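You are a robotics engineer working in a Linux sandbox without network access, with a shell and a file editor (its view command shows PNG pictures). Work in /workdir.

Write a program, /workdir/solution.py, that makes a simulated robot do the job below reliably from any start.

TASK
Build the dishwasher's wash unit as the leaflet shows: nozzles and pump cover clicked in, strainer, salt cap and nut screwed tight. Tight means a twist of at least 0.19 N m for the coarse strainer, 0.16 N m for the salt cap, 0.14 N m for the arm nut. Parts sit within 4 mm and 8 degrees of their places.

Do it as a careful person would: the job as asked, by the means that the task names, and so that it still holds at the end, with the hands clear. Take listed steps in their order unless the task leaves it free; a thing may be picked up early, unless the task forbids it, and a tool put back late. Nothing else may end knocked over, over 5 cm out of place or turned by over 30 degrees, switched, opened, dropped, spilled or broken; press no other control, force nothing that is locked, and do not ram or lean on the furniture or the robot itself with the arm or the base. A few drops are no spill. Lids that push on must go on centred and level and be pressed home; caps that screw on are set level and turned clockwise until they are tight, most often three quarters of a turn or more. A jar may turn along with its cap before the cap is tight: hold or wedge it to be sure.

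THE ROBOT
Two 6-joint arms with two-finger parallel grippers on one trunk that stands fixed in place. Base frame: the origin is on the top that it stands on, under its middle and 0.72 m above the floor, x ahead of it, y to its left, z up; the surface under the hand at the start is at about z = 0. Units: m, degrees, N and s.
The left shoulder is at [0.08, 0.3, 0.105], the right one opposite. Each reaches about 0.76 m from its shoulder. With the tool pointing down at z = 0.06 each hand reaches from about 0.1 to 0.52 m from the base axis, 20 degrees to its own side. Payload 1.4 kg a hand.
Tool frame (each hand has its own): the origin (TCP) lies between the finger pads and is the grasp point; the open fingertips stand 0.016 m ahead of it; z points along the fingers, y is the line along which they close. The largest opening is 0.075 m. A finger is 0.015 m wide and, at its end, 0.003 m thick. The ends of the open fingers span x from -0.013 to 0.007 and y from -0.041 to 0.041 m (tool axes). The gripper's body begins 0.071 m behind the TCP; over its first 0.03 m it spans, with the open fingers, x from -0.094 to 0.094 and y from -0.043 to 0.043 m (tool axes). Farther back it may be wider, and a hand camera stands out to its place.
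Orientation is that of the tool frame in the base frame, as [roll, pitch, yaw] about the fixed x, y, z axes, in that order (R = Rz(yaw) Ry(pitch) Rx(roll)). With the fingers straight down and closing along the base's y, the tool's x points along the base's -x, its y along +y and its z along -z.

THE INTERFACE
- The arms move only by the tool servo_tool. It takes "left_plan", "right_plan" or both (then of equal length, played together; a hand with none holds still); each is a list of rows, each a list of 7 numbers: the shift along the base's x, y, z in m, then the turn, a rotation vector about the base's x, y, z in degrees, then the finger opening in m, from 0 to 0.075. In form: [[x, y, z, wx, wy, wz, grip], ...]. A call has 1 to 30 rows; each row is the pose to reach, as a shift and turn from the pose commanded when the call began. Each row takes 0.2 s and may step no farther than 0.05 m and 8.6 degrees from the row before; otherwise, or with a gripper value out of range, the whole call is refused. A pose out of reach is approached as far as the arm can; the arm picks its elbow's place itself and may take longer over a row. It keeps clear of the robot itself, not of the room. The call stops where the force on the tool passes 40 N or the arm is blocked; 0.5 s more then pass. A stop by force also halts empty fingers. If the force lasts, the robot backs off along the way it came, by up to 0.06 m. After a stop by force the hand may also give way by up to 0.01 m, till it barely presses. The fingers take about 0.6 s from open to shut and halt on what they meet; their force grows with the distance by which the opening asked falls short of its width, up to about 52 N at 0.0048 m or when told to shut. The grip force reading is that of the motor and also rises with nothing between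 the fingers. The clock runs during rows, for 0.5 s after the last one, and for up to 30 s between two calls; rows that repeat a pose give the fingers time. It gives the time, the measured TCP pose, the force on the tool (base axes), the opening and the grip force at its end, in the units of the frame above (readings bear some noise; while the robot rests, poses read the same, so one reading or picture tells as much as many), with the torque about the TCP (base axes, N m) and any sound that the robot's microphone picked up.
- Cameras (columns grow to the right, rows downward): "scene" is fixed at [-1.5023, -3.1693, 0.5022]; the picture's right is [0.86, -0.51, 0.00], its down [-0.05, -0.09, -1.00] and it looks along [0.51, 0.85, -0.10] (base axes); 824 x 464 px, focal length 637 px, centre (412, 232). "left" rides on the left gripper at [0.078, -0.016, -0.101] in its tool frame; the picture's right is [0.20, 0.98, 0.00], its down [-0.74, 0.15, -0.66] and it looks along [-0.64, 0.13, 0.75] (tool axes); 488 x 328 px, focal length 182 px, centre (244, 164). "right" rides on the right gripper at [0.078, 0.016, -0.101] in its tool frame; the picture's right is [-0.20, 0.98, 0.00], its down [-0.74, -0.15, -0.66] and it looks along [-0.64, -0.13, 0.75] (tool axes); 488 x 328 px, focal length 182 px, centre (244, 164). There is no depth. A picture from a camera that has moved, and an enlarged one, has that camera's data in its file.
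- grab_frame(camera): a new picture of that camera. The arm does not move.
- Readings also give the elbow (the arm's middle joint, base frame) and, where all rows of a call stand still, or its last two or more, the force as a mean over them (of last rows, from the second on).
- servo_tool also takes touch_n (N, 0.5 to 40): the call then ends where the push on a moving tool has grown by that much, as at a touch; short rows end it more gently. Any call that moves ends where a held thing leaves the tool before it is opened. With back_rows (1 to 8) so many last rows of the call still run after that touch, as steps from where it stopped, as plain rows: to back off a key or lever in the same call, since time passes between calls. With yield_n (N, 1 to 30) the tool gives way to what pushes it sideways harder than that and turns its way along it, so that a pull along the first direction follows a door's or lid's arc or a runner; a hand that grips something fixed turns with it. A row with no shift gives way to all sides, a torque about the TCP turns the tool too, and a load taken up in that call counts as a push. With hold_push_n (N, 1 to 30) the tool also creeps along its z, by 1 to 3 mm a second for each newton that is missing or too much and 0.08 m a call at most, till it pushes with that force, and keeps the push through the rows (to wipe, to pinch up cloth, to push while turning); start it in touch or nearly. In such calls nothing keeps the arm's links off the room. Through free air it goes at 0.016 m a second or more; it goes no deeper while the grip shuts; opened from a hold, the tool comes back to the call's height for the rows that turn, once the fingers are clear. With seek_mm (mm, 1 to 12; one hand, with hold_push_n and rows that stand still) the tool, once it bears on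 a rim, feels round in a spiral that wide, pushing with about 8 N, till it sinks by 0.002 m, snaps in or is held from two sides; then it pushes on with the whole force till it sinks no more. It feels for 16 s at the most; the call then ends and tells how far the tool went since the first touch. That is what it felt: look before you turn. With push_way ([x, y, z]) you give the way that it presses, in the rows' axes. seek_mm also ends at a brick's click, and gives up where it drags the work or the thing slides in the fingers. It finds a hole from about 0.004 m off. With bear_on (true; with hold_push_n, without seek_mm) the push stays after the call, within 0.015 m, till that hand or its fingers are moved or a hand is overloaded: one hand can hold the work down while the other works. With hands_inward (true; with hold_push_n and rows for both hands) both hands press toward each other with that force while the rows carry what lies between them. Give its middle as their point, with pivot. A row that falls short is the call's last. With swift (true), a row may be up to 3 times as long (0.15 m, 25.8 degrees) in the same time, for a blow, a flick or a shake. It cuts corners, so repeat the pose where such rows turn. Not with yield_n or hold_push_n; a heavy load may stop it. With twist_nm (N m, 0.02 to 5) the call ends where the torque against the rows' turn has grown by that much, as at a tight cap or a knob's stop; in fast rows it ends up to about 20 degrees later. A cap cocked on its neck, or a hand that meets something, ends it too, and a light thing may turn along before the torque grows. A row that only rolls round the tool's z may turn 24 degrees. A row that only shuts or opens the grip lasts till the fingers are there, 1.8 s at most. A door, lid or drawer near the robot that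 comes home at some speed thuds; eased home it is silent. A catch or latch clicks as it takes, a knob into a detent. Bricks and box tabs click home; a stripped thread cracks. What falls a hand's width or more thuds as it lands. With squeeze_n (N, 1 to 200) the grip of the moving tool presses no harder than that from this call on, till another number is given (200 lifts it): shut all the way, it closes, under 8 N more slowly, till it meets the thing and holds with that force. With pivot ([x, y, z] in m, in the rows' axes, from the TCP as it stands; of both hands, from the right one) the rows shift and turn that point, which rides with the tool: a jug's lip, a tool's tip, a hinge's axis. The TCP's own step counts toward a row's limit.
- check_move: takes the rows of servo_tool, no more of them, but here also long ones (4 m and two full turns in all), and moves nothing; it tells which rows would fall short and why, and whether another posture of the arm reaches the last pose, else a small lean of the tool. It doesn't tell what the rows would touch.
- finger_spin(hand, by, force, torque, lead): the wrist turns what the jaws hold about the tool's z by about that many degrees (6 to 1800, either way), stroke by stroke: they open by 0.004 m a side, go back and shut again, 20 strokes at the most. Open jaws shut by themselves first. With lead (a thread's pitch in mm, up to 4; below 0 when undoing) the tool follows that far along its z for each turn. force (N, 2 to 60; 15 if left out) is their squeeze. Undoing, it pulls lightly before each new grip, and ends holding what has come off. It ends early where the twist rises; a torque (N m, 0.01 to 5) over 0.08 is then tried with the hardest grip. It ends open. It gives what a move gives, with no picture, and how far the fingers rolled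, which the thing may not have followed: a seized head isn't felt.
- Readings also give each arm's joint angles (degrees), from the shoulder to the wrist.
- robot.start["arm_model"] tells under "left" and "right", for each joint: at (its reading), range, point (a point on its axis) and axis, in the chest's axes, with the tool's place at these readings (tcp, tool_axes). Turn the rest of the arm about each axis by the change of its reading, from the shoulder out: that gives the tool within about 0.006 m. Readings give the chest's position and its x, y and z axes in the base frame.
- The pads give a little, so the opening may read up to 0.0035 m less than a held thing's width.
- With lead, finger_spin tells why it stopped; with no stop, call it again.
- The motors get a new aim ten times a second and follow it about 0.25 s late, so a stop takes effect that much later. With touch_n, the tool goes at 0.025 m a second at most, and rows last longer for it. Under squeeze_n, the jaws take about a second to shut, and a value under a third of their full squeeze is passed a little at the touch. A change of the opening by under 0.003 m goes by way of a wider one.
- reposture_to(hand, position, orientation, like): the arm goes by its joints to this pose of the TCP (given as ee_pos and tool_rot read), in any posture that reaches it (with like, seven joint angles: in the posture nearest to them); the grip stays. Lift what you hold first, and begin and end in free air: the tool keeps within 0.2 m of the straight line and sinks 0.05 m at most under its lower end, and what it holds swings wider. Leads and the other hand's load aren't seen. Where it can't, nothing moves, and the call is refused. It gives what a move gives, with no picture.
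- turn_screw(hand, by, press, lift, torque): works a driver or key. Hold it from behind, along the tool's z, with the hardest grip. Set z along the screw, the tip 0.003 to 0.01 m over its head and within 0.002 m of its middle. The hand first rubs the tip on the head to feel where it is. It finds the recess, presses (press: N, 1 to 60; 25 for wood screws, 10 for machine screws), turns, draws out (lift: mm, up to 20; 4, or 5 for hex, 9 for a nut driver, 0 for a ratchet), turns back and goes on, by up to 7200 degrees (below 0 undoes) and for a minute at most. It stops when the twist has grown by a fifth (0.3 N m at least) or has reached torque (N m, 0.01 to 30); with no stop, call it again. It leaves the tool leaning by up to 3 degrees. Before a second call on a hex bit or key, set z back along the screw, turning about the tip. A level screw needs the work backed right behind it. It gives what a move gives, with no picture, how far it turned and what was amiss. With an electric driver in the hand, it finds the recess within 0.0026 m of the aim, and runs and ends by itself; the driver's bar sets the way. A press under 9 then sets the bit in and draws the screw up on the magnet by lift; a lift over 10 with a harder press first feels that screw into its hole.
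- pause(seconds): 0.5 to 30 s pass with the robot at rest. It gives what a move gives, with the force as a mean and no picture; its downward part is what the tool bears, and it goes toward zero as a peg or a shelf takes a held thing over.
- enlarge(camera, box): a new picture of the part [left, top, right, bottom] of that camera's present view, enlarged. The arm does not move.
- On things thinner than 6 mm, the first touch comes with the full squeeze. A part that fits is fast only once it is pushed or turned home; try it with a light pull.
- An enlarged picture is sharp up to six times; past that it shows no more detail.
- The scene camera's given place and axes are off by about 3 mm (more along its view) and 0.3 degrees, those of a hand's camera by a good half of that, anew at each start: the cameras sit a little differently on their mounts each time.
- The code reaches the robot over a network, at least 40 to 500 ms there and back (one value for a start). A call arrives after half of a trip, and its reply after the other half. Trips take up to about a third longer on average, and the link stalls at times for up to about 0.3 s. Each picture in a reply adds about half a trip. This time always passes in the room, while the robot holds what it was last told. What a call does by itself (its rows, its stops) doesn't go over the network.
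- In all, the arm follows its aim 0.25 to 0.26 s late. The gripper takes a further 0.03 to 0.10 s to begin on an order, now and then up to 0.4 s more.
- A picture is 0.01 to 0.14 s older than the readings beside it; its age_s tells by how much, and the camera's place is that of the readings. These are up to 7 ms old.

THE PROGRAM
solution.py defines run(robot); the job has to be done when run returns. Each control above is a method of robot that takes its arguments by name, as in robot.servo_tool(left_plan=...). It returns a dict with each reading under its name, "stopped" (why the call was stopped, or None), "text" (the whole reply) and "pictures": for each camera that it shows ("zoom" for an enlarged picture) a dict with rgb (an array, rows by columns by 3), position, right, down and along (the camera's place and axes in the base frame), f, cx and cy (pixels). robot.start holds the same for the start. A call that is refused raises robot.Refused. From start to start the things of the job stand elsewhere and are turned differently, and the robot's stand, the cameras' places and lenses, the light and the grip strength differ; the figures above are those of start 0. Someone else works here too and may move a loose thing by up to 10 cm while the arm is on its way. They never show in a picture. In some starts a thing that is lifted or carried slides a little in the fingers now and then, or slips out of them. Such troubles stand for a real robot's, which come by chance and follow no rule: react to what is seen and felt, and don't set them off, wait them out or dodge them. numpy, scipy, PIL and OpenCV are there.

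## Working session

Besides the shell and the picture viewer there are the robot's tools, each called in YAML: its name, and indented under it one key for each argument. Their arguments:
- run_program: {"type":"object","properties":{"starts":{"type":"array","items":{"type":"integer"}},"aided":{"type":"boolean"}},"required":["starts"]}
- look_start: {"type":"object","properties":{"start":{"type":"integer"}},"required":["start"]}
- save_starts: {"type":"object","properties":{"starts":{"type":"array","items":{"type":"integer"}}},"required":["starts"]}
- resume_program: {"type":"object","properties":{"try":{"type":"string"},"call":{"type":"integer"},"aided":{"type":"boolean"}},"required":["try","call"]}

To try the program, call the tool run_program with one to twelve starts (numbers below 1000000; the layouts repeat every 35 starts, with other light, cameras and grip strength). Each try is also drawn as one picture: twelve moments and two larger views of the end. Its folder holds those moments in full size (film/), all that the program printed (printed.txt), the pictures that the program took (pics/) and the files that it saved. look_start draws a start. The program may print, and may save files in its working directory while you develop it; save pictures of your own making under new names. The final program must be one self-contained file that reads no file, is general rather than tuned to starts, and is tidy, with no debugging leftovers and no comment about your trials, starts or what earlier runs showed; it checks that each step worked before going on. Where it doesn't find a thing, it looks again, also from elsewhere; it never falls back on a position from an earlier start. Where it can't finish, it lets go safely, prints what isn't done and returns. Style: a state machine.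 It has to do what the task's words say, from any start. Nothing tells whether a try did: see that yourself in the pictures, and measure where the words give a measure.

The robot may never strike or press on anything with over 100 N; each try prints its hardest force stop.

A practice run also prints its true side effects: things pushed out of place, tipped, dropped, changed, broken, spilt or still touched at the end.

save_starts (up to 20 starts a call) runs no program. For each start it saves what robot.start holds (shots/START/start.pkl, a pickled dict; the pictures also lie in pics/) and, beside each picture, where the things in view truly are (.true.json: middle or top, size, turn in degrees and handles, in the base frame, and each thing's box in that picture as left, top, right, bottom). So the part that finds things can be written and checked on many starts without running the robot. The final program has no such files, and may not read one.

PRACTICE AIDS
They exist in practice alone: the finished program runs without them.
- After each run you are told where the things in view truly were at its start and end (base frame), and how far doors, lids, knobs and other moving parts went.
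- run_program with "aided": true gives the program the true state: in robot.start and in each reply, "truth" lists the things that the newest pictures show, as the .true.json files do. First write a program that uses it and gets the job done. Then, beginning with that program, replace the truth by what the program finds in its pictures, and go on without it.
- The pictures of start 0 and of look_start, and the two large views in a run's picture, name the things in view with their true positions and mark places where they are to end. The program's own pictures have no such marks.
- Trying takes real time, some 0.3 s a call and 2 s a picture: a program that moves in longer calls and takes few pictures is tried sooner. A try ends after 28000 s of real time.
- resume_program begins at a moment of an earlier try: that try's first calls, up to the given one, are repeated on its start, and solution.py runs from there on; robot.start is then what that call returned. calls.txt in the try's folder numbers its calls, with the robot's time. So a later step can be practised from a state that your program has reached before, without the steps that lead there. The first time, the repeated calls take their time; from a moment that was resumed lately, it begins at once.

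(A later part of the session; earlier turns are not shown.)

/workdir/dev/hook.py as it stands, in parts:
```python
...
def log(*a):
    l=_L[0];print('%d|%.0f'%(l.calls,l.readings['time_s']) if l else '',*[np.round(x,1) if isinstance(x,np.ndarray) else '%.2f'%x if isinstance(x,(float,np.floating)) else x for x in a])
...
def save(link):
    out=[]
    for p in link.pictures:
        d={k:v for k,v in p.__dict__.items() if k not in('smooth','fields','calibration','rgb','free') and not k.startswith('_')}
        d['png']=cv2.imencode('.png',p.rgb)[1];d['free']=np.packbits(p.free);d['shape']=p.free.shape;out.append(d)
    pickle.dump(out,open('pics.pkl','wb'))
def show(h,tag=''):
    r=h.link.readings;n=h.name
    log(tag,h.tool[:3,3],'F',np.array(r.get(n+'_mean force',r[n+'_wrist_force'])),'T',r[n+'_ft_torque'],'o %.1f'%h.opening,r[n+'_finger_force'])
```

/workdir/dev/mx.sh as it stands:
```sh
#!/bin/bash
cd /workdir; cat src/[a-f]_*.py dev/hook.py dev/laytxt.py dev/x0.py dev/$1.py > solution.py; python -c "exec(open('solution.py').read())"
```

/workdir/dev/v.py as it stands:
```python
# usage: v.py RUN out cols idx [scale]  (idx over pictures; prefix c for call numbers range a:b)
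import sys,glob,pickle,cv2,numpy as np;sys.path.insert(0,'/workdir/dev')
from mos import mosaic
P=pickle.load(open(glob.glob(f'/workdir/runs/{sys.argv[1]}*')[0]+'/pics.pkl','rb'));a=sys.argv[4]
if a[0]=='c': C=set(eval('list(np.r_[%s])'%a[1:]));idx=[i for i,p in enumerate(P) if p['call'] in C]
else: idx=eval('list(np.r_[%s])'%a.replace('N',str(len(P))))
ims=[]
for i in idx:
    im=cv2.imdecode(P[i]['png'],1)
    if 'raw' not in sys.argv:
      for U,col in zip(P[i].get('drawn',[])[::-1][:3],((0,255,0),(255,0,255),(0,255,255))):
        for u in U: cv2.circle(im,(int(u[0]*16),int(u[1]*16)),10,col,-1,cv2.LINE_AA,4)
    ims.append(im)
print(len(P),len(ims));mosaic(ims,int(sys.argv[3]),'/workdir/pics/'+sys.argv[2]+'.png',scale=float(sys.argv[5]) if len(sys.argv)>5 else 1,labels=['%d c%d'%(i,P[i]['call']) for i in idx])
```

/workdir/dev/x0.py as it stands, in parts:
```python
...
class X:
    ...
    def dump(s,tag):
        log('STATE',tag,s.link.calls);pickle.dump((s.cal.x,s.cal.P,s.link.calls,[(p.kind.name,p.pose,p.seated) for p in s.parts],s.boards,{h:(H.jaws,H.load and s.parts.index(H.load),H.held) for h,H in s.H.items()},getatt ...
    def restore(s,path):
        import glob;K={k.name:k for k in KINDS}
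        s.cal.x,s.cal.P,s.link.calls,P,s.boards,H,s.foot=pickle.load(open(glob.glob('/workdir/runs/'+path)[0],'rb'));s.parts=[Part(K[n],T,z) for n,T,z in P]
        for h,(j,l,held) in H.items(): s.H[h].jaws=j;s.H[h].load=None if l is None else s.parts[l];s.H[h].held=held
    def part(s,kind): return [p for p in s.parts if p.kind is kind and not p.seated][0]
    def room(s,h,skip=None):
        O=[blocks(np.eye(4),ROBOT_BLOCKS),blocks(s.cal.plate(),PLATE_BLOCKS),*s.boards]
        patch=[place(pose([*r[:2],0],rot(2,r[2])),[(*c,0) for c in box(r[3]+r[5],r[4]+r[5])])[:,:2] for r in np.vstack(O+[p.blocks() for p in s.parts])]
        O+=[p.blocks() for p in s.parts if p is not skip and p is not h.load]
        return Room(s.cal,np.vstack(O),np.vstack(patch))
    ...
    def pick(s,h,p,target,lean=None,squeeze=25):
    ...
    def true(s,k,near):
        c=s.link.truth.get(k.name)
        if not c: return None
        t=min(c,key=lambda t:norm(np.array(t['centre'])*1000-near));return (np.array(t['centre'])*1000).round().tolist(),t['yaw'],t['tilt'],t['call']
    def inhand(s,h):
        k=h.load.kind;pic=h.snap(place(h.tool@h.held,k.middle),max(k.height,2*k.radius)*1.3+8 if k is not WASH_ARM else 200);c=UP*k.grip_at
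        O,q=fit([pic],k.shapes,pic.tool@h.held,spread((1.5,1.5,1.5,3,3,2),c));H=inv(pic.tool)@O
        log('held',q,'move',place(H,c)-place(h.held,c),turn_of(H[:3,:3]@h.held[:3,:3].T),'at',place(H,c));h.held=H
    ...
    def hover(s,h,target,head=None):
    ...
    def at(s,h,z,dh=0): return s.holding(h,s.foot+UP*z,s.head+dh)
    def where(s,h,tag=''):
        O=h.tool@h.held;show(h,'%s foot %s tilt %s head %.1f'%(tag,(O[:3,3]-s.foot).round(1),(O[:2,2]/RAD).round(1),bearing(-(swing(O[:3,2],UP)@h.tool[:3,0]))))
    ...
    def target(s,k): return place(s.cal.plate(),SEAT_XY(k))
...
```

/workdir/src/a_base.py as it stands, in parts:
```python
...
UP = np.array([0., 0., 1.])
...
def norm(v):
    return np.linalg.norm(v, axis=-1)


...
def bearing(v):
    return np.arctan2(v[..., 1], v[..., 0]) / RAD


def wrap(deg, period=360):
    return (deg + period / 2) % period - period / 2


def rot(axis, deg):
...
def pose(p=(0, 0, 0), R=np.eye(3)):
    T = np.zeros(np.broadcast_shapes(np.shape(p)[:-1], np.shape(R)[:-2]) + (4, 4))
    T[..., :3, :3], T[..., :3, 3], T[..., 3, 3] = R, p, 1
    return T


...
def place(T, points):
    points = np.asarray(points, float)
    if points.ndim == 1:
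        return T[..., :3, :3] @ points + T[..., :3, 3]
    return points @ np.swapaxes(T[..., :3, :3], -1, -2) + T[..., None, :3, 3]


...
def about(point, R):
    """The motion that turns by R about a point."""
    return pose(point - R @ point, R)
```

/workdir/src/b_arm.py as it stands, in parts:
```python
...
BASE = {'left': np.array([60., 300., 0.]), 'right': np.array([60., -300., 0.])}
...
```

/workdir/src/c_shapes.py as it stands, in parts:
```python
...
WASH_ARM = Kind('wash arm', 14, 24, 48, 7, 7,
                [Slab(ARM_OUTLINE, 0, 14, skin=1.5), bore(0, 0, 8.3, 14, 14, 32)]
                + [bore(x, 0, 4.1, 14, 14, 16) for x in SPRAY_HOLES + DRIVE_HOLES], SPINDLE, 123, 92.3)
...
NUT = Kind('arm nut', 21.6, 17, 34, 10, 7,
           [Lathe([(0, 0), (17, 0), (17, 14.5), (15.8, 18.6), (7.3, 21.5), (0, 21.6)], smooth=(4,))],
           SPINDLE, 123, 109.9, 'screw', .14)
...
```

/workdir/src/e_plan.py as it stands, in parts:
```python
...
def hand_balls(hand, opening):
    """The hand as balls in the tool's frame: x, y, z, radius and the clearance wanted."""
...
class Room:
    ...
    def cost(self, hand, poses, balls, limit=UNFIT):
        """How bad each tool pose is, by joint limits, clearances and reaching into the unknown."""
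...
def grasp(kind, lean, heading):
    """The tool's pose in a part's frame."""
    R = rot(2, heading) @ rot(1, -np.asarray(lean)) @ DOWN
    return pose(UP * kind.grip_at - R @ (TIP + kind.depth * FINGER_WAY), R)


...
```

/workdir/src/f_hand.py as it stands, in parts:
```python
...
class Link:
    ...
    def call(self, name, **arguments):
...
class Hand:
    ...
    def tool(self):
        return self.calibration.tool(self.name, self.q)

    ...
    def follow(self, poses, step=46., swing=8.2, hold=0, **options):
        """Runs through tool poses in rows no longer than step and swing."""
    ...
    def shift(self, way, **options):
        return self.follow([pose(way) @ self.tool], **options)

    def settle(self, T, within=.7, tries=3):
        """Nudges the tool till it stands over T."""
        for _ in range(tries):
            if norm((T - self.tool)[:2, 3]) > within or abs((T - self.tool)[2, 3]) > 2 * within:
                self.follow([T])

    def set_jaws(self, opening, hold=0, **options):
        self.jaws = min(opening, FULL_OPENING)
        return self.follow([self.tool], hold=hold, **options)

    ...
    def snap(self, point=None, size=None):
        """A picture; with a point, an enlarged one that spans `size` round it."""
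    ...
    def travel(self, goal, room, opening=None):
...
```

resume_program:
  try: "026_start11"
  call: 293
  aided: true

```text
start 11: the program ran to its end; ended at 910 s after 274 calls; force stops 0; side effects: none; picture: runs/029_start11/film.png
truly, at the start (base frame, m): sump plate middle [0.28, -0.041, 0.062], turned -91.0 degrees; check valve middle [0.311, 0.364, 0.023], turned 161.0 degrees; mesh sleeve middle [0.242, 0.323, 0.028], turned 152.0 degrees; arm pillar middle [0.532, 0.266, 0.031], turned 56.0 degrees; bearing ring middle [0.35, -0.29, 0.02], turned -90.0 degrees; wash arm middle [0.445, -0.03, 0.019], turned -90.0 degrees; thrust washer middle [0.35, -0.38, 0.018], turned -90.0 degrees; pump cover middle [0.125, 0.079, 0.017], turned 41.0 degrees; coarse strainer middle [0.433, 0.364, 0.038], turned -177.0 degrees; salt cap middle [0.381, 0.281, 0.019], turned 147.0 degrees; arm nut middle [0.138, -0.386, 0.011], turned 88.0 degrees; drive nozzle middle [0.467, -0.295, 0.011], turned 9.0 degrees; spray nozzle middle [0.321, -0.481, 0.011], turned -30.0 degrees; spray nozzle middle [0.516, -0.341, 0.011], turned -54.0 degrees; sump board middle [0.339, 0.276, 0.012], turned -88.0 degrees; nozzle board middle [0.33, -0.335, 0.01], turned -90.0 degrees
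truly, at the end (base frame, m): sump plate middle [0.28, -0.041, 0.062], turned -91.0 degrees; check valve middle [0.327, -0.117, 0.039], turned 141.0 degrees; mesh sleeve middle [0.241, 0.041, 0.042], turned 140.0 degrees; arm pillar middle [0.28, -0.042, 0.053], turned -40.0 degrees; wash arm middle [0.28, -0.041, 0.099], turned -66.0 degrees; thrust washer middle [0.279, -0.041, 0.108], turned 90.0 degrees; pump cover middle [0.329, 0.033, 0.039], turned 143.0 degrees; coarse strainer middle [0.241, 0.041, 0.054], turned 7.0 degrees; salt cap middle [0.238, -0.123, 0.036], turned 62.0 degrees; arm nut middle [0.28, -0.041, 0.128], turned -107.0 degrees; drive nozzle middle [0.346, -0.189, 0.109], turned 38.0 degrees; spray nozzle middle [0.299, -0.085, 0.11], turned -8.0 degrees; spray nozzle middle [0.516, -0.341, 0.011], turned -54.0 degrees; sump board middle [0.339, 0.276, 0.012], turned -88.0 degrees; nozzle board middle [0.33, -0.335, 0.01], turned -90.0 degrees; arm rest middle [0.445, -0.03, 0.006], turned -90.0 degrees
 0.45
540|872 travel right cost 0.5 top 148
542|876 pick fit 0.73 [ 3.5 -1.5  0.9 -0.2 -1.2 -0. ] ([467.0, -295.0, 11.0], 9.0, 0, 542)
545|881 shut [ 467.9 -296.4   28.6] F [-1.2  0.4  0.2] T [-0.02, -0.01, -0.01] o 13.4 59.70
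547|882 held 0.69 move [-0.1 -1.4 -0.1] [-1.1  1.4  0.2] at [-0.3 -1.  11.4]
547|882 head 30.00 0.46 ok [  0.    7.5  15.   22.5  30.   37.5  45.   52.5  60.   67.5  75.   82.5  90.   97.5 105.  112.5 300.  307.5 315.  322.5 330.  337.5 345.  352.5]
547|882 travel right cost 1.7 top 147
549|886 held 0.65 move [ 0. -0. -0.] [ 0.3  0.  -0.1] at [-0.3 -1.  11.4]
551|886 seat 0.91 [-0.5 -4.   0.1]
553|890 near foot [  0.4   0.3 109.6] tilt [-0.2  0. ] head 30.3 [ 344.6 -189.6  137.3] F [0.7 0.5 0.1] T [0.03, -0.01, -0.03] o 13.4 59.90
554|892 in foot [ -0.3  -0.5 101.5] tilt [-0.3 -0.3] head 29.9 [ 343.9 -190.5  129.2] F [ 0.2 -0.7  0.8] T [0.0, 0.03, 0.0] o 13.4 59.90
555|893 down foot [ -0.6   0.1 100.7] tilt [-0.3 -0.1] head 30.0 [ 343.6 -189.8  128.4] F [-0.   0.1  0.1] T [0.01, 0.01, 0.01] o 13.4 60.40
556|894 press foot [ 0.1 -0.  98. ] tilt [-0.3 -0.2] head 29.9 [ 344.2 -190.   125.7] F [0.3 0.2 1.5] T [0.01, 0.0, 0.04] o 13.4 59.90
557|896 press foot [ 0.   0.6 95.9] tilt [-0.3 -0.2] head 30.0 [ 344.1 -189.4  123.6] F [0.3 0.  2.2] T [0.02, 0.02, 0.0] o 13.4 59.90
558|898 press foot [ 0.8  0.5 93.7] tilt [-0.6 -0.3] head 29.9 [ 344.7 -189.5  121.3] F [0.5 0.4 4.5] T [0.0, 0.03, 0.0] o 13.4 59.90
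559|899 press foot [ 1.5  0.8 92.3] tilt [-1.  -0.6] head 29.9 [ 345.2 -189.3  119.9] F [-0.2  0.2  5.4] T [0.01, 0.05, 0.0] o 13.4 59.50
560|900 press foot [ 1.5  1.5 90.7] tilt [-1.2 -0.5] head 29.9 [ 345.2 -188.6  118.3] F [0.7 0.5 6.3] T [0.0, -0.01, 0.0] o 13.4 59.60
561|902 press foot [ 2.   1.1 89.5] tilt [-0.8 -0.3] head 30.3 [ 345.9 -188.9  117.2] F [-0.3  0.2  7. ] T [0.01, 0.02, -0.02] o 13.4 60.20
562|903 press foot [ 1.8  0.9 87.4] tilt [-0.9 -0.4] head 30.3 [ 345.6 -189.1  115.1] F [1.  0.7 8.1] T [0.02, -0.02, -0.04] o 13.4 60.40
563|905  # servo_tool  heard: snap
563|905 press foot [ 1.7  1.1 83.2] tilt [-0.9 -0.4] head 29.9 [ 345.5 -189.   110.9] F [1.4 0.5 8.6] T [0.01, 0.0, -0.05] o 13.2 60.00
564|906 eased foot [  0.9   0.5 101.6] tilt [-0.3 -0.3] head 29.9 [ 345.  -189.6  129.3] F [2.2 0.7 0.1] T [-0.02, 0.0, 0.03] o 13.2 60.10
567|909 true ([346.0, -189.0, 109.0], 38.0, 1, 567) want [ 347.  -189.6  110. ] plate ([280.0, -41.0, 62.0], -91.0, 0, 567)
567|909 STATE n162 567
567|909 ([280.0, -41.0, 99.0], -66.0, 0, 567)
```

```bash
cd /workdir; f=runs/029_start11/printed.txt; head -24 $f | cut -c1-175; echo ...; grep -c stroke $f; grep "stroke" $f | cut -c1-170 | awk 'NR%3==0' | head -8; echo ...; grep -B3 -A40 "more foot" $f | cut -c1-170 | sed -n '1,44p'
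```

```text
299|457 plan arm nut right lean -15.00 head 202.50 14.76 0.45
299|457 travel right cost 6.6 top 165
301|466 pick fit 0.72 [-4.1 -1.6 -1.3  0.2  0.3 -0.3] ([138.0, -386.0, 11.0], 88.0, 0, 301)
304|471 shut [ 141.3 -392.    19.1] F [ 0.4 -0.6  3. ] T [0.0, -0.07, -0.01] o 32.6 59.20
306|472 held 0.69 move [ 0.1 -0.  -0.6] [ 0.1 -0.   0. ] at [-0.1 -1.1  9.9]
306|472 head 292.50 0.48 ok [150.  157.5 165.  172.5 285.  292.5 300.  307.5]
306|472 travel right cost 5.1 top 179
308|479 held 0.69 move [ 0.1  0.1 -0.1] [-0.3  0.4 -0. ] at [ 0.  -1.   9.8]
310|479 seat 0.79 [-1.3 -0.5 -2. ]
314|485 near foot [ -0.2  -0.2 123.5] tilt [-0.   0.1] head -67.2 [280.4 -43.7 140.9] F [ 0.1  0.2 -1.6] T [0.05, 0.02, 0.01] o 32.6 59.80
315|486 in foot [ -0.5   0.2 123.2] tilt [-0.  -0.2] head -67.7 [280.1 -43.4 140.7] F [ 1.4 -0.7  3.6] T [-0.26, 0.3, 0.02] o 32.6 59.50
316|504  # servo_tool  the right tool went since the first touch: [-0.0001, 0.0, -0.0005]
316|504 sought foot [ -0.    0.6 122.1] tilt [ 0.4 -2.8] head -68.7 [280.6 -43.8 139.4] F [ 0.8 -3.1  8.7] T [-0.17, 0.05, 0.03] o 32.6 59.80
317|505 down foot [ -0.    0.6 121.8] tilt [ 0.1 -1.6] head -67.2 [280.6 -43.4 139.1] F [-0.2 -6.8 11.4] T [0.17, 0.25, -0.07] o 32.6 60.10
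317|505 range 287.50 317.50 1.18
322|513 regrip foot [  0.3   0.  121.6] tilt [ 0.1 -0.1] head -42.4 [281.5 -42.5 139. ] F [0.7 0.6 0.3] T [-0.09, 0.09, 0.0] o 32.6 59.80
323|515 stroke 24 foot [ -0.4   0.4 121.3] tilt [-0.  -0.4] head -66.5 [280.2 -43.1 138.8] F [0.8 1.7 2. ] T [-0.22, -0.13, 0.02] o 32.6 60.10
326|520 regrip foot [  0.5  -0.5 122.4] tilt [-0.3 -0. ] head -42.5 [281.6 -43.  139.8] F [ 0.3 -0.2  0.6] T [0.02, 0.0, -0.02] o 32.7 59.90
327|522 stroke 47 foot [  0.4  -0.6 122.2] tilt [-0.2 -0.1] head -65.9 [280.9 -44.  139.6] F [0.4 0.2 2.5] T [0.07, -0.31, -0.03] o 32.7 59.90
331|528 regrip foot [ -0.2  -0.1 121.1] tilt [0.3 0.3] head -42.5 [281.1 -42.5 138.5] F [-0.1 -0.4  0. ] T [0.08, -0.02, -0.06] o 32.6 59.80
332|530 stroke 71 foot [ -0.5   0.4 121.2] tilt [ 0.1 -0.1] head -66.3 [280.1 -43.1 138.6] F [1.2 0.5 1.8] T [-0.06, 0.08, 0.01] o 32.6 60.40
335|535 regrip foot [  0.6  -0.3 120.9] tilt [-0.1 -0. ] head -42.5 [281.8 -42.8 138.3] F [0.9 0.1 1.1] T [-0.01, -0.05, -0.01] o 32.4 60.10
336|537 stroke 94 foot [  0.1  -0.1 120.7] tilt [-0.2 -0.1] head -65.7 [280.6 -43.5 138.1] F [ 0.5 -0.5  2.4] T [-0.07, -0.13, 0.04] o 32.4 59.80
339|542 regrip foot [  0.2  -0.2 119.5] tilt [-0.1 -0.1] head -42.9 [281.4 -42.7 136.9] F [ 0.2 -0.1  0.3] T [-0.08, 0.21, 0.04] o 32.7 60.00
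...
40
332|530 stroke 71 foot [ -0.5   0.4 121.2] tilt [ 0.1 -0.1] head -66.3 [280.1 -43.1 138.6] F [1.2 0.5 1.8] T [-0.06, 0.08, 0.01] o 32.6 60.40
346|552 stroke 142 foot [ -0.1   0.6 117.4] tilt [ 0.2 -0.4] head -66.3 [280.6 -43.  134.8] F [1.4 2.  2. ] T [-0.27, 0.04, 0.01] o 32.4 59.80
359|575 stroke 213 foot [  0.   -0.  115.1] tilt [-0.1 -0.1] head -65.9 [280.6 -43.4 132.5] F [-0.5 -0.8  2.4] T [0.07, -0.36, 0.02] o 32.8 59.80
371|595 stroke 284 foot [ -0.5   0.4 113.7] tilt [-0.  -0.4] head -66.8 [280.1 -43.2 131.1] F [1.2 0.6 2.5] T [-0.06, -0.01, -0.04] o 32.6 60.40
384|618 stroke 355 foot [ -0.    0.2 111.9] tilt [-0.2 -0.2] head -65.8 [280.5 -43.3 129.3] F [-0.2 -0.6  2. ] T [0.11, -0.38, 0.03] o 32.1 59.90
396|640 stroke 425 foot [  0.2   0.1 110.5] tilt [-0.2 -0.2] head -65.9 [280.8 -43.4 127.9] F [0.2 0.2 1.8] T [-0.01, -0.09, -0.03] o 32.4 59.80
409|662 stroke 495 foot [  0.2  -0.1 109.2] tilt [-0.2 -0.1] head -65.8 [280.8 -43.5 126.6] F [ 0.4 -0.5  2.3] T [0.03, -0.26, 0.04] o 32.5 59.90
422|684 stroke 565 foot [  0.1   0.3 107.7] tilt [-0.2 -0.2] head -65.1 [280.7 -43.1 125.2] F [-0.1 -1.3  1.5] T [0.2, -0.42, -0.01] o 32.5 60.30
...
499|815 regrip foot [ -1.2  -0.6 105.4] tilt [-0.2  0.2] head -41.9 [279.9 -43.  122.9] F [0.  2.2 9.4] T [-0.04, 0.0, -0.06] o 32.7 59.70
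500|818 stroke 916 foot [  0.1   0.6 105.2] tilt [ 0.8 -0.9] head -62.2 [281.1 -43.  122.6] F [-3.2  0.1  8.6] T [0.19, -0.71, 0.03] o 32.7 59.60
505|824 regrip foot [ -0.6  -0.6 105.1] tilt [-0.1  0.1] head -42.2 [280.5 -43.  122.6] F [-0.3  1.5  9.5] T [0.02, -0.02, 0.01] o 32.8 59.70
506|826 more foot [ -0.1  -0.4 105.2] tilt [-0.1 -0.1] head -44.8 [281.  -43.  122.7] F [ 0.   2.3 10.2] T [0.12, -0.27, 0.0] o 32.8 59.70
507|827 more foot [ -0.2  -0.4 105.3] tilt [ 0.1 -0.1] head -48.3 [280.9 -43.2 122.7] F [-0.1  1.6  9.9] T [0.01, -0.27, 0.02] o 32.8 60.20
508|829 more foot [ -0.   -0.2 105.3] tilt [ 0.2 -0.4] head -51.8 [281.1 -43.2 122.7] F [-0.8  1.8  9.6] T [0.16, -0.27, -0.03] o 32.8 59.40
509|830 more foot [ -0.1   0.1 105.4] tilt [ 0.5 -0.4] head -54.9 [281.  -43.  122.8] F [-1.2  1.   9.2] T [0.15, -0.33, 0.02] o 32.8 60.30
513|834 true ([280.0, -41.0, 128.0], -107.0, 0, 513) want [278.7 -41.5 118.7] plate ([280.0, -41.0, 62.0], -91.0, 0, 513)
513|834 STATE nut 513
513|834 ([279.0, -41.0, 99.0], -65.0, 0, 513) -128.27
514|834 plan spray nozzle right lean 10.00 head 45.00 1.26 0.58
514|834 travel right cost 7.3 top 250
516|841 pick fit 0.69 [ 5.2  0.4 -0.2 -0.1 -0.2 -0. ] ([321.0, -481.0, 11.0], -30.0, 0, 516)
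519|846 shut [ 325.  -483.2   27.3] F [-0.5  0.3 -0.2] T [0.0, -0.01, 0.01] o 13.2 60.30
521|847 held 0.80 move [-0.8 -1.  -0.7] [-0.1  1.1  0. ] at [ 0.5 -1.1 10.1]
521|847 head 37.50 1.25 ok [  0.    7.5  15.   22.5  30.   37.5  45.   52.5  60.   67.5  75.   82.5  90.   97.5 105.  112.5 120.  127.5 315.  322.5 330.  337.5 345.  352.
521|847 travel right cost 2.5 top 161
523|852 held 0.77 move [-0.1 -0.1  0.1] [ 0.2  0.1 -0. ] at [ 0.4 -1.2 10.3]
525|852 seat 0.95 [ 1.  -2.4  0.3]
528|857 near foot [  0.3  -0.2 109. ] tilt [-0.3 -0. ] head 37.4 [298.6 -84.9 135.9] F [2.7 1.1 1.2] T [0.01, 0.0, 0.01] o 13.2 59.80
529|859 in foot [  1.    0.1 102.7] tilt [0.1 0. ] head 37.4 [299.4 -84.6 129.7] F [0.1 1.1 0.4] T [-0.02, -0.01, 0.03] o 13.2 59.70
530|860 down foot [  0.8   0.2 101.1] tilt [-0.1 -0.2] head 37.5 [299.1 -84.6 128. ] F [0.9 0.7 3.6] T [-0.03, 0.02, -0.01] o 13.2 60.20
531|862 press foot [  0.8   0.4 100.1] tilt [-0.6 -0.6] head 37.5 [298.9 -84.6 127. ] F [1.1 0.9 4.6] T [-0.06, 0.01, -0.02] o 13.2 60.00
532|863 press foot [ 0.7  0.5 99.7] tilt [-0.7 -0.7] head 37.5 [298.8 -84.5 126.6] F [ 0.1 -0.7  5.3] T [-0.06, 0.01, 0.01] o 13.2 59.80
533|865 press foot [ 0.9  0.5 98.4] tilt [-0.5 -0.5] head 37.6 [299.  -84.4 125.3] F [-0.8 -0.8  6.5] T [-0.01, 0.01, 0.0] o 13.2 60.00
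534|866 press foot [ 1.6  0.6 97.4] tilt [-0.5 -0.4] head 37.6 [299.8 -84.4 124.3] F [-0.2 -0.7  8.2] T [-0.06, -0.02, 0.01] o 13.2 60.70
535|868  # servo_tool  heard: snap
535|868 press foot [ 1.3  1.  94.7] tilt [-0.2 -0.3] head 37.5 [299.6 -83.9 121.6] F [-0.6 -1.   8.5] T [0.01, -0.01, 0.05] o 13.2 60.20
536|869 eased foot [ 0.4  0.6 97.9] tilt [-0.  -0.3] head 37.6 [298.8 -84.2 124.8] F [-1.2 -0.5 -1.2] T [-0.05, -0.01, 0.02] o 13.2 60.00
539|872 true ([299.0, -86.0, 110.0], -8.0, 2, 539) want [300.4 -84.7 110.2] plate ([280.0, -41.0, 62.0], -91.0, 0, 539)
539|872 STATE n48 539
539|872 ([280.0, -41.0, 99.0], -66.0, 0, 539)
540|872 plan drive nozzle right lean 10.00 head 352.50 0.22 0.45
540|872 travel right cost 0.5 top 148
542|876 pick fit 0.73 [ 3.5 -1.5  0.9 -0.2 -1.2 -0. ] ([467.0, -295.0, 11.0], 9.0, 0, 542)
545|881 shut [ 467.9 -296.4   28.6] F [-1.2  0.4  0.2] T [-0.02, -0.01, -0.01] o 13.4 59.70
547|882 held 0.69 move [-0.1 -1.4 -0.1] [-1.1  1.4  0.2] at [-0.3 -1.  11.4]
547|882 head 30.00 0.46 ok [  0.    7.5  15.   22.5  30.   37.5  45.   52.5  60.   67.5  75.   82.5  90.   97.5 105.  112.5 300.  307.5 315.  322.5 330.  337.5 345.  352.
547|882 travel right cost 1.7 top 147
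549|886 held 0.65 move [ 0. -0. -0.] [ 0.3  0.  -0.1] at [-0.3 -1.  11.4]
551|886 seat 0.91 [-0.5 -4.   0.1]
553|890 near foot [  0.4   0.3 109.6] tilt [-0.2  0. ] head 30.3 [ 344.6 -189.6  137.3] F [0.7 0.5 0.1] T [0.03, -0.01, -0.03] o 13.4 59.90
554|892 in foot [ -0.3  -0.5 101.5] tilt [-0.3 -0.3] head 29.9 [ 343.9 -190.5  129.2] F [ 0.2 -0.7  0.8] T [0.0, 0.03, 0.0] o 13.4 59.90
555|893 down foot [ -0.6   0.1 100.7] tilt [-0.3 -0.1] head 30.0 [ 343.6 -189.8  128.4] F [-0.   0.1  0.1] T [0.01, 0.01, 0.01] o 13.4 60.40
```

```bash
cd /workdir; python dev/v.py 029_start11 a 3 c308,309,513,523,539,567 raw; grep "stroke" runs/029_start11/printed.txt | awk '{print $3,$0}' | sed 's/.*stroke \([0-9]*\) foot.*T \(\[[^]]*\]\).*/\1 \2/' | tr '\n' ' '
```

```text
18 6
24 [-0.22, -0.13, 0.02] 47 [0.07, -0.31, -0.03] 71 [-0.06, 0.08, 0.01] 94 [-0.07, -0.13, 0.04] 118 [0.01, -0.03, 0.01] 142 [-0.27, 0.04, 0.01] 165 [-0.1, -0.07, 0.03] 189 [-0.26, 0.12, 0.04] 213 [0.07, -0.36, 0.02] 236 [-0.03, -0.06, 0.03] 260 [-0.02, -0.01, -0.02] 284 [-0.06, -0.01, -0.04] 308 [-0.03, -0.26, -0.01] 331 [-0.01, 0.0, 0.01] 355 [0.11, -0.38, 0.03] 378 [0.07, -0.13, 0.07] 401 [0.05, -0.29, -0.04] 425 [-0.01, -0.09, -0.03] 448 [0.02, -0.09, 0.08] 471 [0.03, -0.04, -0.07] 495 [0.03, -0.26, 0.04] 518 [0.03, -0.08, 0.04] 542 [-0.26, 0.15, 0.0] 565 [0.2, -0.42, -0.01] 589 [-0.36, 0.32, 0.04] 613 [-0.14, 0.03, 0.04] 636 [-0.06, -0.01, 0.05] 659 [-0.09, -0.13, 0.05] 682 [0.07, -0.39, -0.03] 704 [-0.36, 0.06, 0.12] 727 [-0.31, 0.11, 0.09] 749 [-0.22, -0.05, 0.11] 771 [-0.19, -0.21, 0.05] 793 [-0.08, -0.08, 0.07] 814 [0.11, -0.22, 0.04] 835 [0.2, -0.57, -0.02] 856 [0.05, -0.73, 0.08] 876 [0.16, -0.65, 0.04] 896 [0.03, -0.58, 0.03] 916 [0.19, -0.71, 0.03] Traceback (most recent call last):
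  File "/workdir/dev/v.py", line 14, in <module>
    print(len(P),len(ims));mosaic(ims,int(sys.argv[3]),'/workdir/pics/'+sys.argv[2]+'.png',scale=float(sys.argv[5]) if len(sys.argv)>5 else 1,labels=['%d c%d'%(i,P[i]['call']) for i in idx])
                                                                                                 ~~~~~^^^^^^^^^^^^^
ValueError: could not convert string to float: 'raw'
```

View /workdir/pics/a.png

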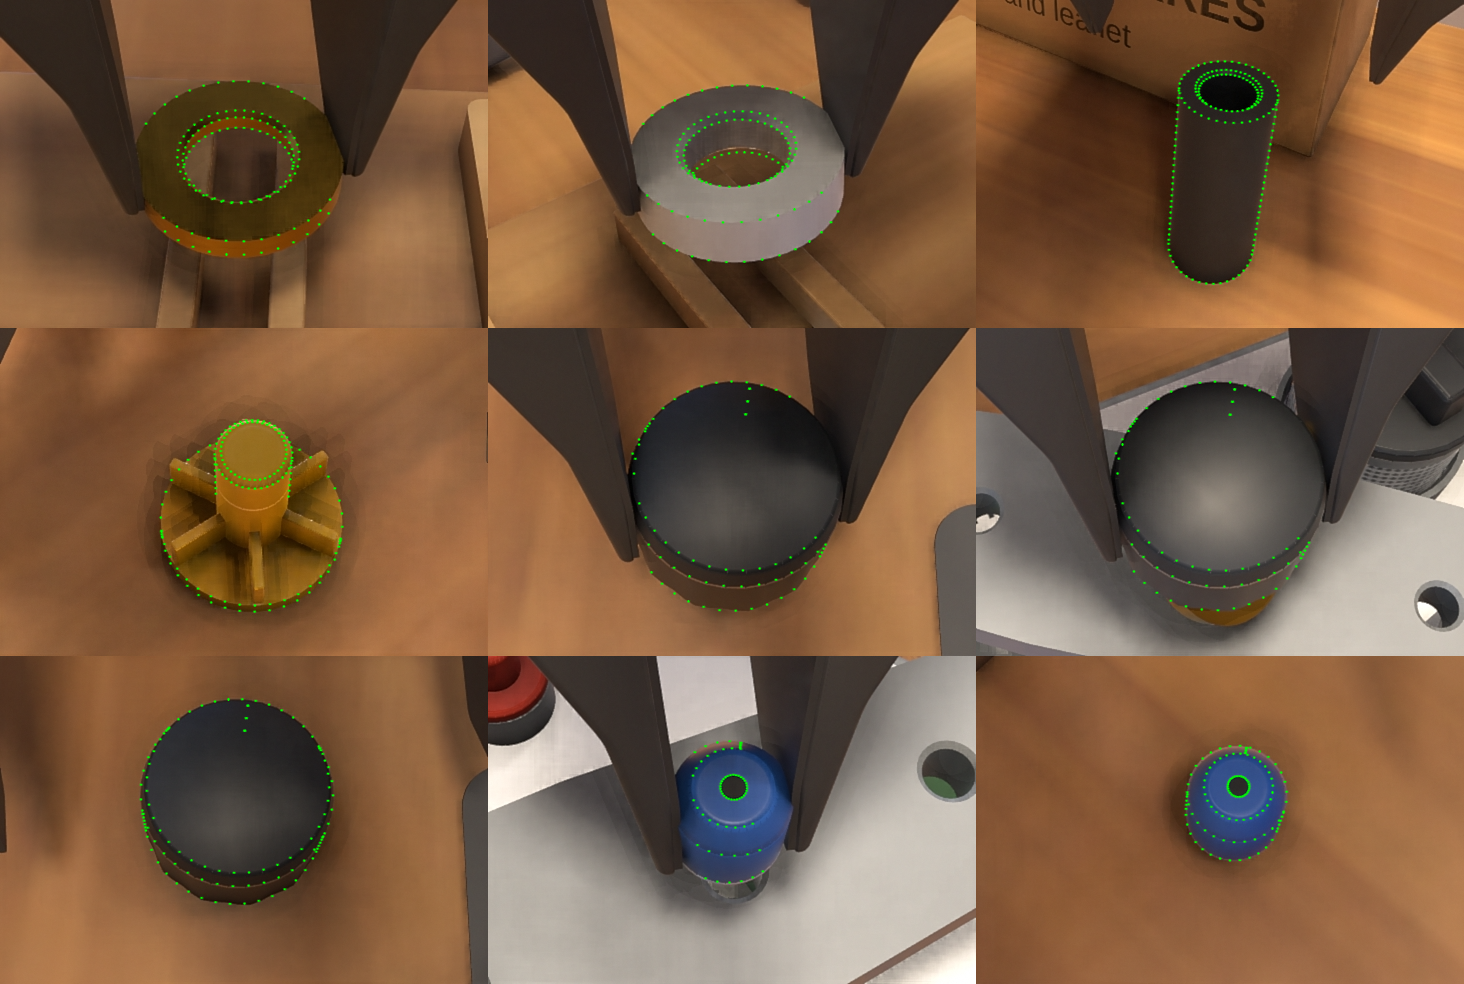

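View /workdir/runs/029_start11/film.png

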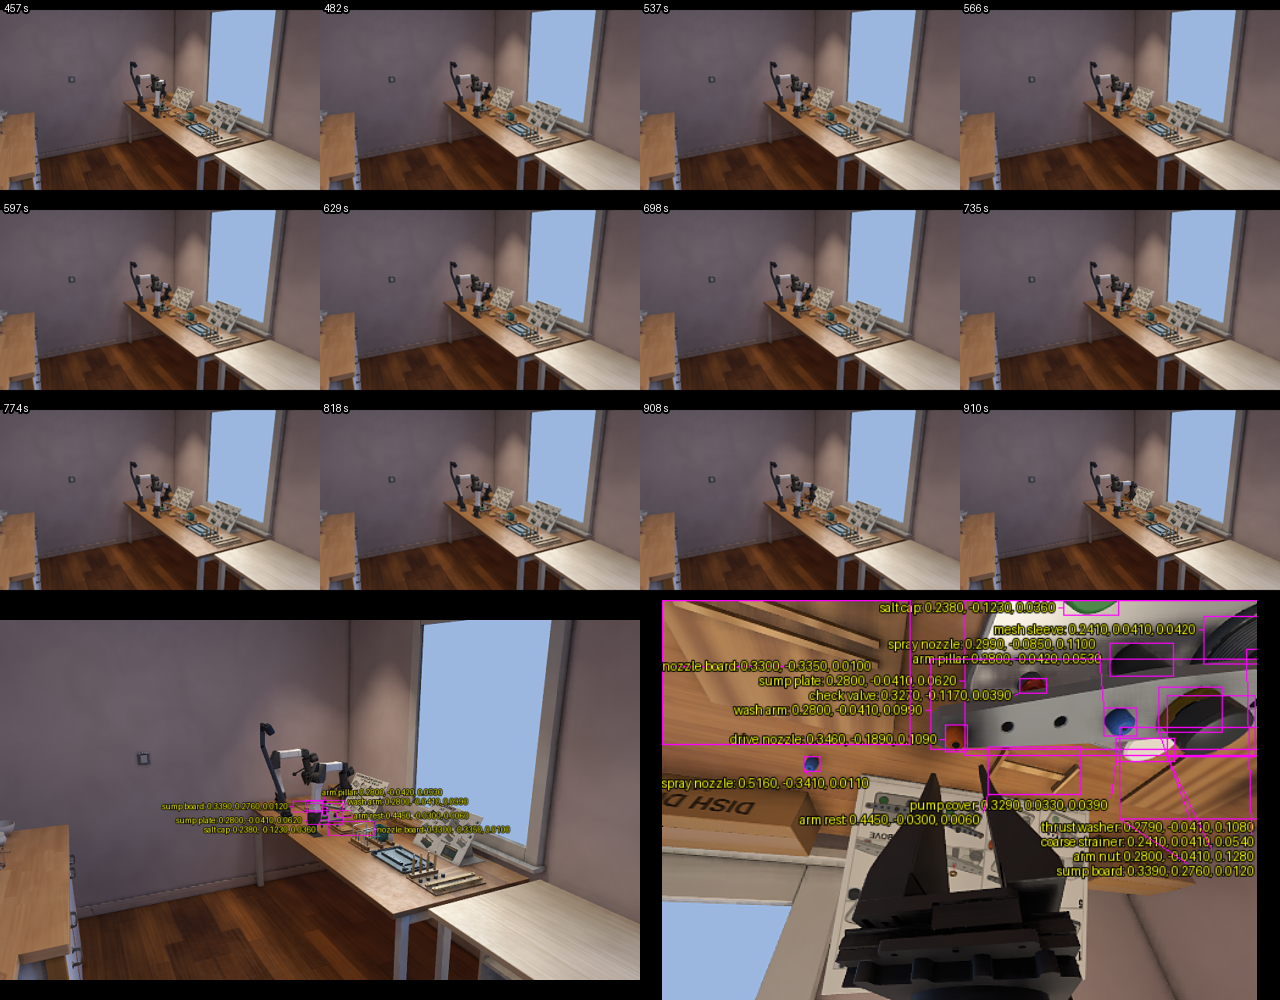

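```bash
cd /workdir; python dev/v.py 029_start11 a 3 c309,513,524 1 raw; ls pics | head -80 | tr '\n' ' '
```

```text
18 3
a.png b.png c.png 
```

View /workdir/pics/a.png

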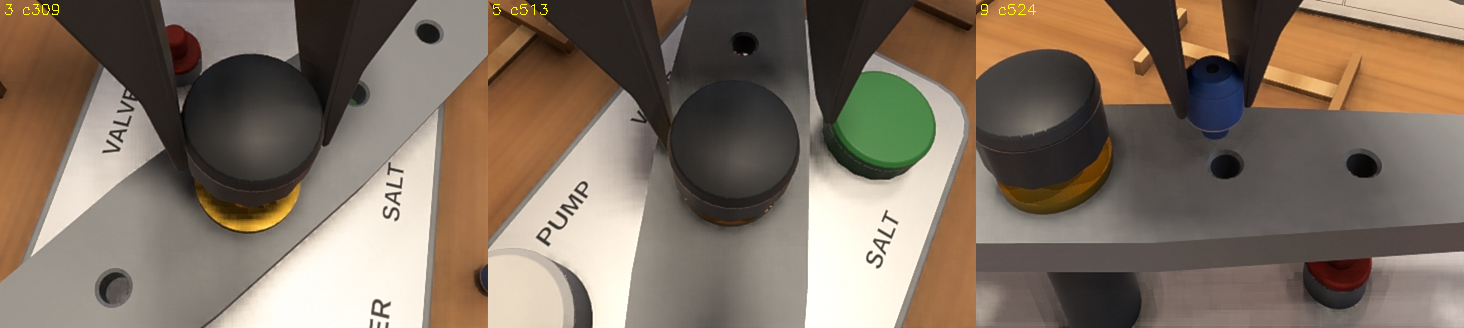

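```bash
cd /workdir; cat > dev/x1.py <<'E'
def run(robot):
  d=X(robot)
  try:
    d.restore('026_start11/state_washer.pkl');h=d.H['right'];n='right'
    k=NUT;d.pick(h,d.part(k),d.target(k),squeeze=200);d.inhand(h);d.hover(h,d.target(k));p=h.load
    h.follow([d.at(h,k.mouth+5)]);h.settle(d.at(h,k.mouth+2.5));h.follow([d.at(h,k.mouth-4)],step=3,hold=1);d.where(h,'in');tr=lambda:log(d.true(k,d.foot+UP*130),d.true(WASH_ARM,d.foot+UP*100))
    tr();z=(h.tool@h.held)[2,3];h.follow([d.at(h,z-d.foot[2])]);h.set_jaws(k.width+14,hold=2);h.load=None;tr();p.pose=pose(d.foot+UP*121);p.seated=True
    h.shift(UP*25);h.snap(p.middle,60);tr();G=lambda z,a,lean=8:pose(d.foot+UP*z)@grasp(k,lean,a)
    A=np.arange(-100,200,5.);c=d.room(h,p).cost(n,G(119,A),hand_balls(n,48));ok=A[c<2];log(ok);lo,hi=ok[0],ok[-1];hi=min(hi,lo+140)
    h.travel(G(150,hi),d.room(h),48);d.dump('nutset');tot=0
    for i in range(14):
        z=d.true(k,d.foot+UP*130)[0][2]-10.5
        h.follow([G(z,hi)],step=10);h.settle(G(z,hi),1,2);h.set_jaws(0);show(h,'grip')
        r=h.follow([G(z-2,b) for b in np.arange(hi-6,lo,-6.)],hold=2,twist_nm=.3);now=bearing(-h.tool[:3,0]);tot+=wrap(hi-now);show(h,'stroke %.0f'%tot);tr()
        if r['stopped']:
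            for j in range(5): h.follow([about(d.foot,rot(2,-4))@h.tool],hold=2);show(h,'more');tr()
            h.follow([about(d.foot,rot(2,8))@h.tool]);h.set_jaws(48,hold=2);break
        h.set_jaws(48,hold=1);h.follow([G(z+.5,b) for b in np.r_[np.arange(lo,hi,8.),hi]])
    h.shift(UP*35);h.snap(p.middle,60);tr();d.dump('nut')
  finally: save(d.link)
E
dev/mx.sh x1
```

```text
(no output)
```

resume_program:
  try: "026_start11"
  call: 293
  aided: true

```text
start 11: the program ran to its end; ended at 701 s after 99 calls; force stops 0; side effects: none; picture: runs/030_start11/film.png
truly, at the start (base frame, m): sump plate middle [0.28, -0.041, 0.062], turned -91.0 degrees; check valve middle [0.311, 0.364, 0.023], turned 161.0 degrees; mesh sleeve middle [0.242, 0.323, 0.028], turned 152.0 degrees; arm pillar middle [0.532, 0.266, 0.031], turned 56.0 degrees; bearing ring middle [0.35, -0.29, 0.02], turned -90.0 degrees; wash arm middle [0.445, -0.03, 0.019], turned -90.0 degrees; thrust washer middle [0.35, -0.38, 0.018], turned -90.0 degrees; pump cover middle [0.125, 0.079, 0.017], turned 41.0 degrees; coarse strainer middle [0.433, 0.364, 0.038], turned -177.0 degrees; salt cap middle [0.381, 0.281, 0.019], turned 147.0 degrees; arm nut middle [0.138, -0.386, 0.011], turned 88.0 degrees; drive nozzle middle [0.467, -0.295, 0.011], turned 9.0 degrees; spray nozzle middle [0.321, -0.481, 0.011], turned -30.0 degrees; spray nozzle middle [0.516, -0.341, 0.011], turned -54.0 degrees; sump board middle [0.339, 0.276, 0.012], turned -88.0 degrees; nozzle board middle [0.33, -0.335, 0.01], turned -90.0 degrees
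truly, at the end (base frame, m): sump plate middle [0.28, -0.04, 0.062], turned -91.0 degrees; check valve middle [0.327, -0.116, 0.039], turned 141.0 degrees; mesh sleeve middle [0.241, 0.042, 0.042], turned 140.0 degrees; arm pillar middle [0.279, -0.04, 0.053], turned -15.0 degrees; wash arm middle [0.28, -0.04, 0.099], turned -128.0 degrees; thrust washer middle [0.279, -0.041, 0.108], turned 29.0 degrees; pump cover middle [0.329, 0.034, 0.039], turned 143.0 degrees; coarse strainer middle [0.241, 0.042, 0.054], turned 7.0 degrees; salt cap middle [0.238, -0.122, 0.036], turned 62.0 degrees; arm nut middle [0.28, -0.04, 0.123], turned -29.0 degrees; spray nozzle middle [0.159, -0.049, 0.011], turned 43.0 degrees; sump board middle [0.339, 0.276, 0.012], turned -88.0 degrees; arm rest middle [0.445, -0.03, 0.006], turned -90.0 degrees; nozzle board middle [0.33, -0.335, 0.01], turned -90.0 degrees; wash unit leaflet middle [0.613, -0.064, 0.133], turned -87.0 degrees; dishwasher spares carton middle [0.655, 0.39, 0.045], turned -94.0 degrees
 343)
347|571 grip [277.4 -43.4 137.4] F [-0.3 -0.4  0.4] T [0.11, -0.04, 0.02] o 32.6 60.40
348|577 stroke 824 [277.9 -38.5 136.6] F [-0.6 -0.5  1.3] T [0.21, -0.28, -0.02] o 32.6 60.10
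348|577 ([280.0, -40.0, 129.0], -12.0, 0, 348) ([280.0, -40.0, 99.0], -128.0, 0, 348)
352|586 grip [277.7 -42.7 137.1] F [-0.3 -0.3  0.7] T [0.0, -0.15, -0.01] o 32.7 59.70
353|592 stroke 961 [278.2 -39.1 136.3] F [-0.9 -0.1  0.7] T [0.1, -0.35, 0.04] o 32.7 60.30
353|592 ([280.0, -40.0, 128.0], -149.0, 0, 353) ([280.0, -40.0, 99.0], -128.0, 0, 353)
357|600 grip [277.5 -43.  134.2] F [-0.4 -0.4  0.5] T [0.22, -0.45, 0.07] o 32.3 60.00
358|606 stroke 1099 [277.7 -39.  133.5] F [-0.9 -0.2  0.1] T [0.15, -0.17, 0.0] o 32.3 60.20
358|606 ([280.0, -40.0, 127.0], 74.0, 0, 358) ([280.0, -40.0, 99.0], -128.0, 0, 358)
362|615 grip [277.6 -42.5 135.2] F [ 0.2 -0.1  0.4] T [0.02, 0.02, 0.01] o 32.7 60.00
363|621 stroke 1236 [278.3 -39.1 134.2] F [-0.5  0.4  1.2] T [0.03, -0.18, 0.04] o 32.7 59.40
363|621 ([280.0, -40.0, 126.0], -63.0, 0, 363) ([280.0, -40.0, 99.0], -128.0, 0, 363)
367|630 grip [277.5 -42.2 133.5] F [-0.  -0.2  0.4] T [0.02, -0.02, 0.02] o 32.9 60.00
368|636 stroke 1374 [278.  -39.4 132.8] F [0.7 1.4 1.3] T [-0.31, 0.09, 0.02] o 32.9 59.70
368|636 ([280.0, -40.0, 126.0], 159.0, 0, 368) ([280.0, -40.0, 99.0], -128.0, 0, 368)
372|644 grip [277.6 -42.9 132.7] F [0.7 0.1 0.1] T [0.02, 0.07, -0.02] o 32.7 60.10
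373|650 stroke 1511 [277.5 -39.  132.3] F [-0.8 -0.7  0.4] T [0.17, -0.07, 0.05] o 32.6 59.50
373|650 ([280.0, -40.0, 125.0], 21.0, 0, 373) ([280.0, -40.0, 99.0], -128.0, 0, 373)
377|658 grip [277.5 -42.1 132.5] F [0.4 0.4 0.4] T [0.0, 0.01, -0.02] o 32.4 60.50
378|664 stroke 1649 [278.  -39.1 131.8] F [-0.7  0.2  1.1] T [0.1, -0.36, 0.03] o 32.4 59.70
378|664 ([280.0, -40.0, 124.0], -116.0, 0, 378) ([280.0, -40.0, 99.0], -128.0, 0, 378)
382|672 grip [277.7 -43.  130.2] F [0.3 0.2 0.2] T [-0.02, -0.09, -0.01] o 32.5 59.80
383|678 stroke 1786 [277.5 -38.6 129.9] F [-1.  -1.2 -0.1] T [0.31, -0.42, 0.02] o 32.5 59.80
383|678 ([280.0, -40.0, 123.0], 108.0, 0, 383) ([280.0, -40.0, 99.0], -128.0, 0, 383)
387|687 grip [277.  -43.4 130.5] F [-0.3 -0.3  0.4] T [0.07, -0.01, 0.0] o 32.5 60.20
388|693 stroke 1923 [277.4 -38.2 130.2] F [-1.1  0.1  1. ] T [0.02, -0.2, -0.02] o 32.5 59.90
388|693 ([280.0, -40.0, 123.0], -29.0, 0, 388) ([280.0, -40.0, 99.0], -128.0, 0, 388)
392|700 ([280.0, -40.0, 123.0], -29.0, 0, 392) ([280.0, -40.0, 99.0], -128.0, 0, 392)
392|700 STATE nut 392
```

```bash
cd /workdir; head -14 runs/030_start11/printed.txt | cut -c1-160; cat > dev/x1.py <<'E'
def run(robot):
  d=X(robot)
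  try:
    d.restore('030_start11/state_nut.pkl');h=d.H['right'];n='right';k=NUT;p=[p for p in d.parts if p.kind is NUT][0];h.snap(p.middle,60)
    tr=lambda:log(d.true(k,d.foot+UP*130),d.true(WASH_ARM,d.foot+UP*100));G=lambda z,a,lean=8:pose(d.foot+UP*z)@grasp(k,lean,a)
    lo,hi=-25,115;h.travel(G(140,hi),d.room(h),48);tot=0
    for i in range(8):
        z=d.true(k,d.foot+UP*130)[0][2]-9.5
        h.follow([G(z,hi)],step=10);h.settle(G(z,hi),1,2);h.set_jaws(0);show(h,'grip')
        r=h.follow([G(z-1,b) for b in np.arange(hi-8,lo,-8.)],hold=2,twist_nm=.25);now=bearing(-h.tool[:3,0]);tot+=wrap(hi-now);show(h,'stroke %.0f'%tot);tr()
        if r['stopped']:
            for j in range(5): h.follow([about(d.foot,rot(2,-4))@h.tool],hold=2);show(h,'more');tr()
            h.follow([about(d.foot,rot(2,5))@h.tool]);show(h);h.set_jaws(48,hold=2);break
        h.set_jaws(48,hold=1);h.follow([G(z+.5,b) for b in np.r_[np.arange(lo,hi,8.),hi]])
    h.shift(UP*35);h.snap(p.middle,60);tr();d.dump('nut')
    A=[p for p in d.parts if p.kind is WASH_ARM][0];x=100*min((1,-1),key=lambda s:norm(place(A.pose,[100*s,0,0])-BASE[n]));T=min([A.pose@pose([x,0,3])@grasp(WASH_ARM,10,a) for a in(0,180)],key=lambda T:d.room(h,A).cost(n,T,hand_balls(n,60)))
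    h.travel(pose(UP*30)@T,d.room(h),60);h.follow([T],step=10);h.set_jaws(0,squeeze_n=15);show(h,'arm');T=h.tool
    for a in(10,20,37): h.follow([about(d.foot,rot(2,a))@T],step=10,swing=3,hold=2);show(h,'turned');tr()
    h.set_jaws(60,hold=2);h.shift(UP*30);h.snap();tr();d.link.call('pause',seconds=10);tr()
  finally: save(d.link)
E
dev/mx.sh x1
```

```text
299|457 plan arm nut right lean -15.00 head 202.50 14.76 0.45
299|457 travel right cost 6.6 top 165
301|466 pick fit 0.73 [-4.2 -1.5 -1.3  0.1  0.3 -0.3] ([138.0, -386.0, 11.0], 88.0, 0, 301)
304|471 shut [ 140.9 -391.9   19.2] F [ 0.5 -0.4  3.3] T [-0.05, 0.03, 0.03] o 32.6 59.30
306|472 held 0.73 move [ 0.1 -0.2 -0.5] [-0.   0.3  0.1] at [-0.4 -1.1  9.9]
306|472 head 292.50 0.51 ok [150.  157.5 165.  172.5 285.  292.5 300.  307.5]
306|472 travel right cost 5.2 top 179
308|478 held 0.69 move [ 0. -0. -0.] [ 0.1  0.1 -0. ] at [-0.4 -1.1  9.9]
310|478 seat 0.79 [-1.5 -0.2 -1.8]
314|484 in foot [ -0.3  -0.3 123. ] tilt [0.1 0. ] head -67.5 [280.  -43.  140.9] F [ 1.1 -0.5  2.9] T [-0.14, 0.11, -0.02] o 32.6 60.40
314|484 ([280.0, -41.0, 133.0], 89.0, 0, 314) ([280.0, -40.0, 99.0], -128.0, 0, 314)
316|487 ([280.0, -40.0, 133.0], 89.0, 0, 316) ([280.0, -40.0, 99.0], -128.0, 0, 316)
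318|488 ([280.0, -40.0, 133.0], 89.0, 0, 318) ([280.0, -40.0, 99.0], -128.0, 0, 318)
318|488 [-55. -50. -45. -40. -35. -30. -25. -20. -15. -10.  -5.   0.   5.  10.  15.  20.  25.  30.  35.  40.  45.  50.  55.  60.  65.  70.  75.  80.  85.  90.  
```

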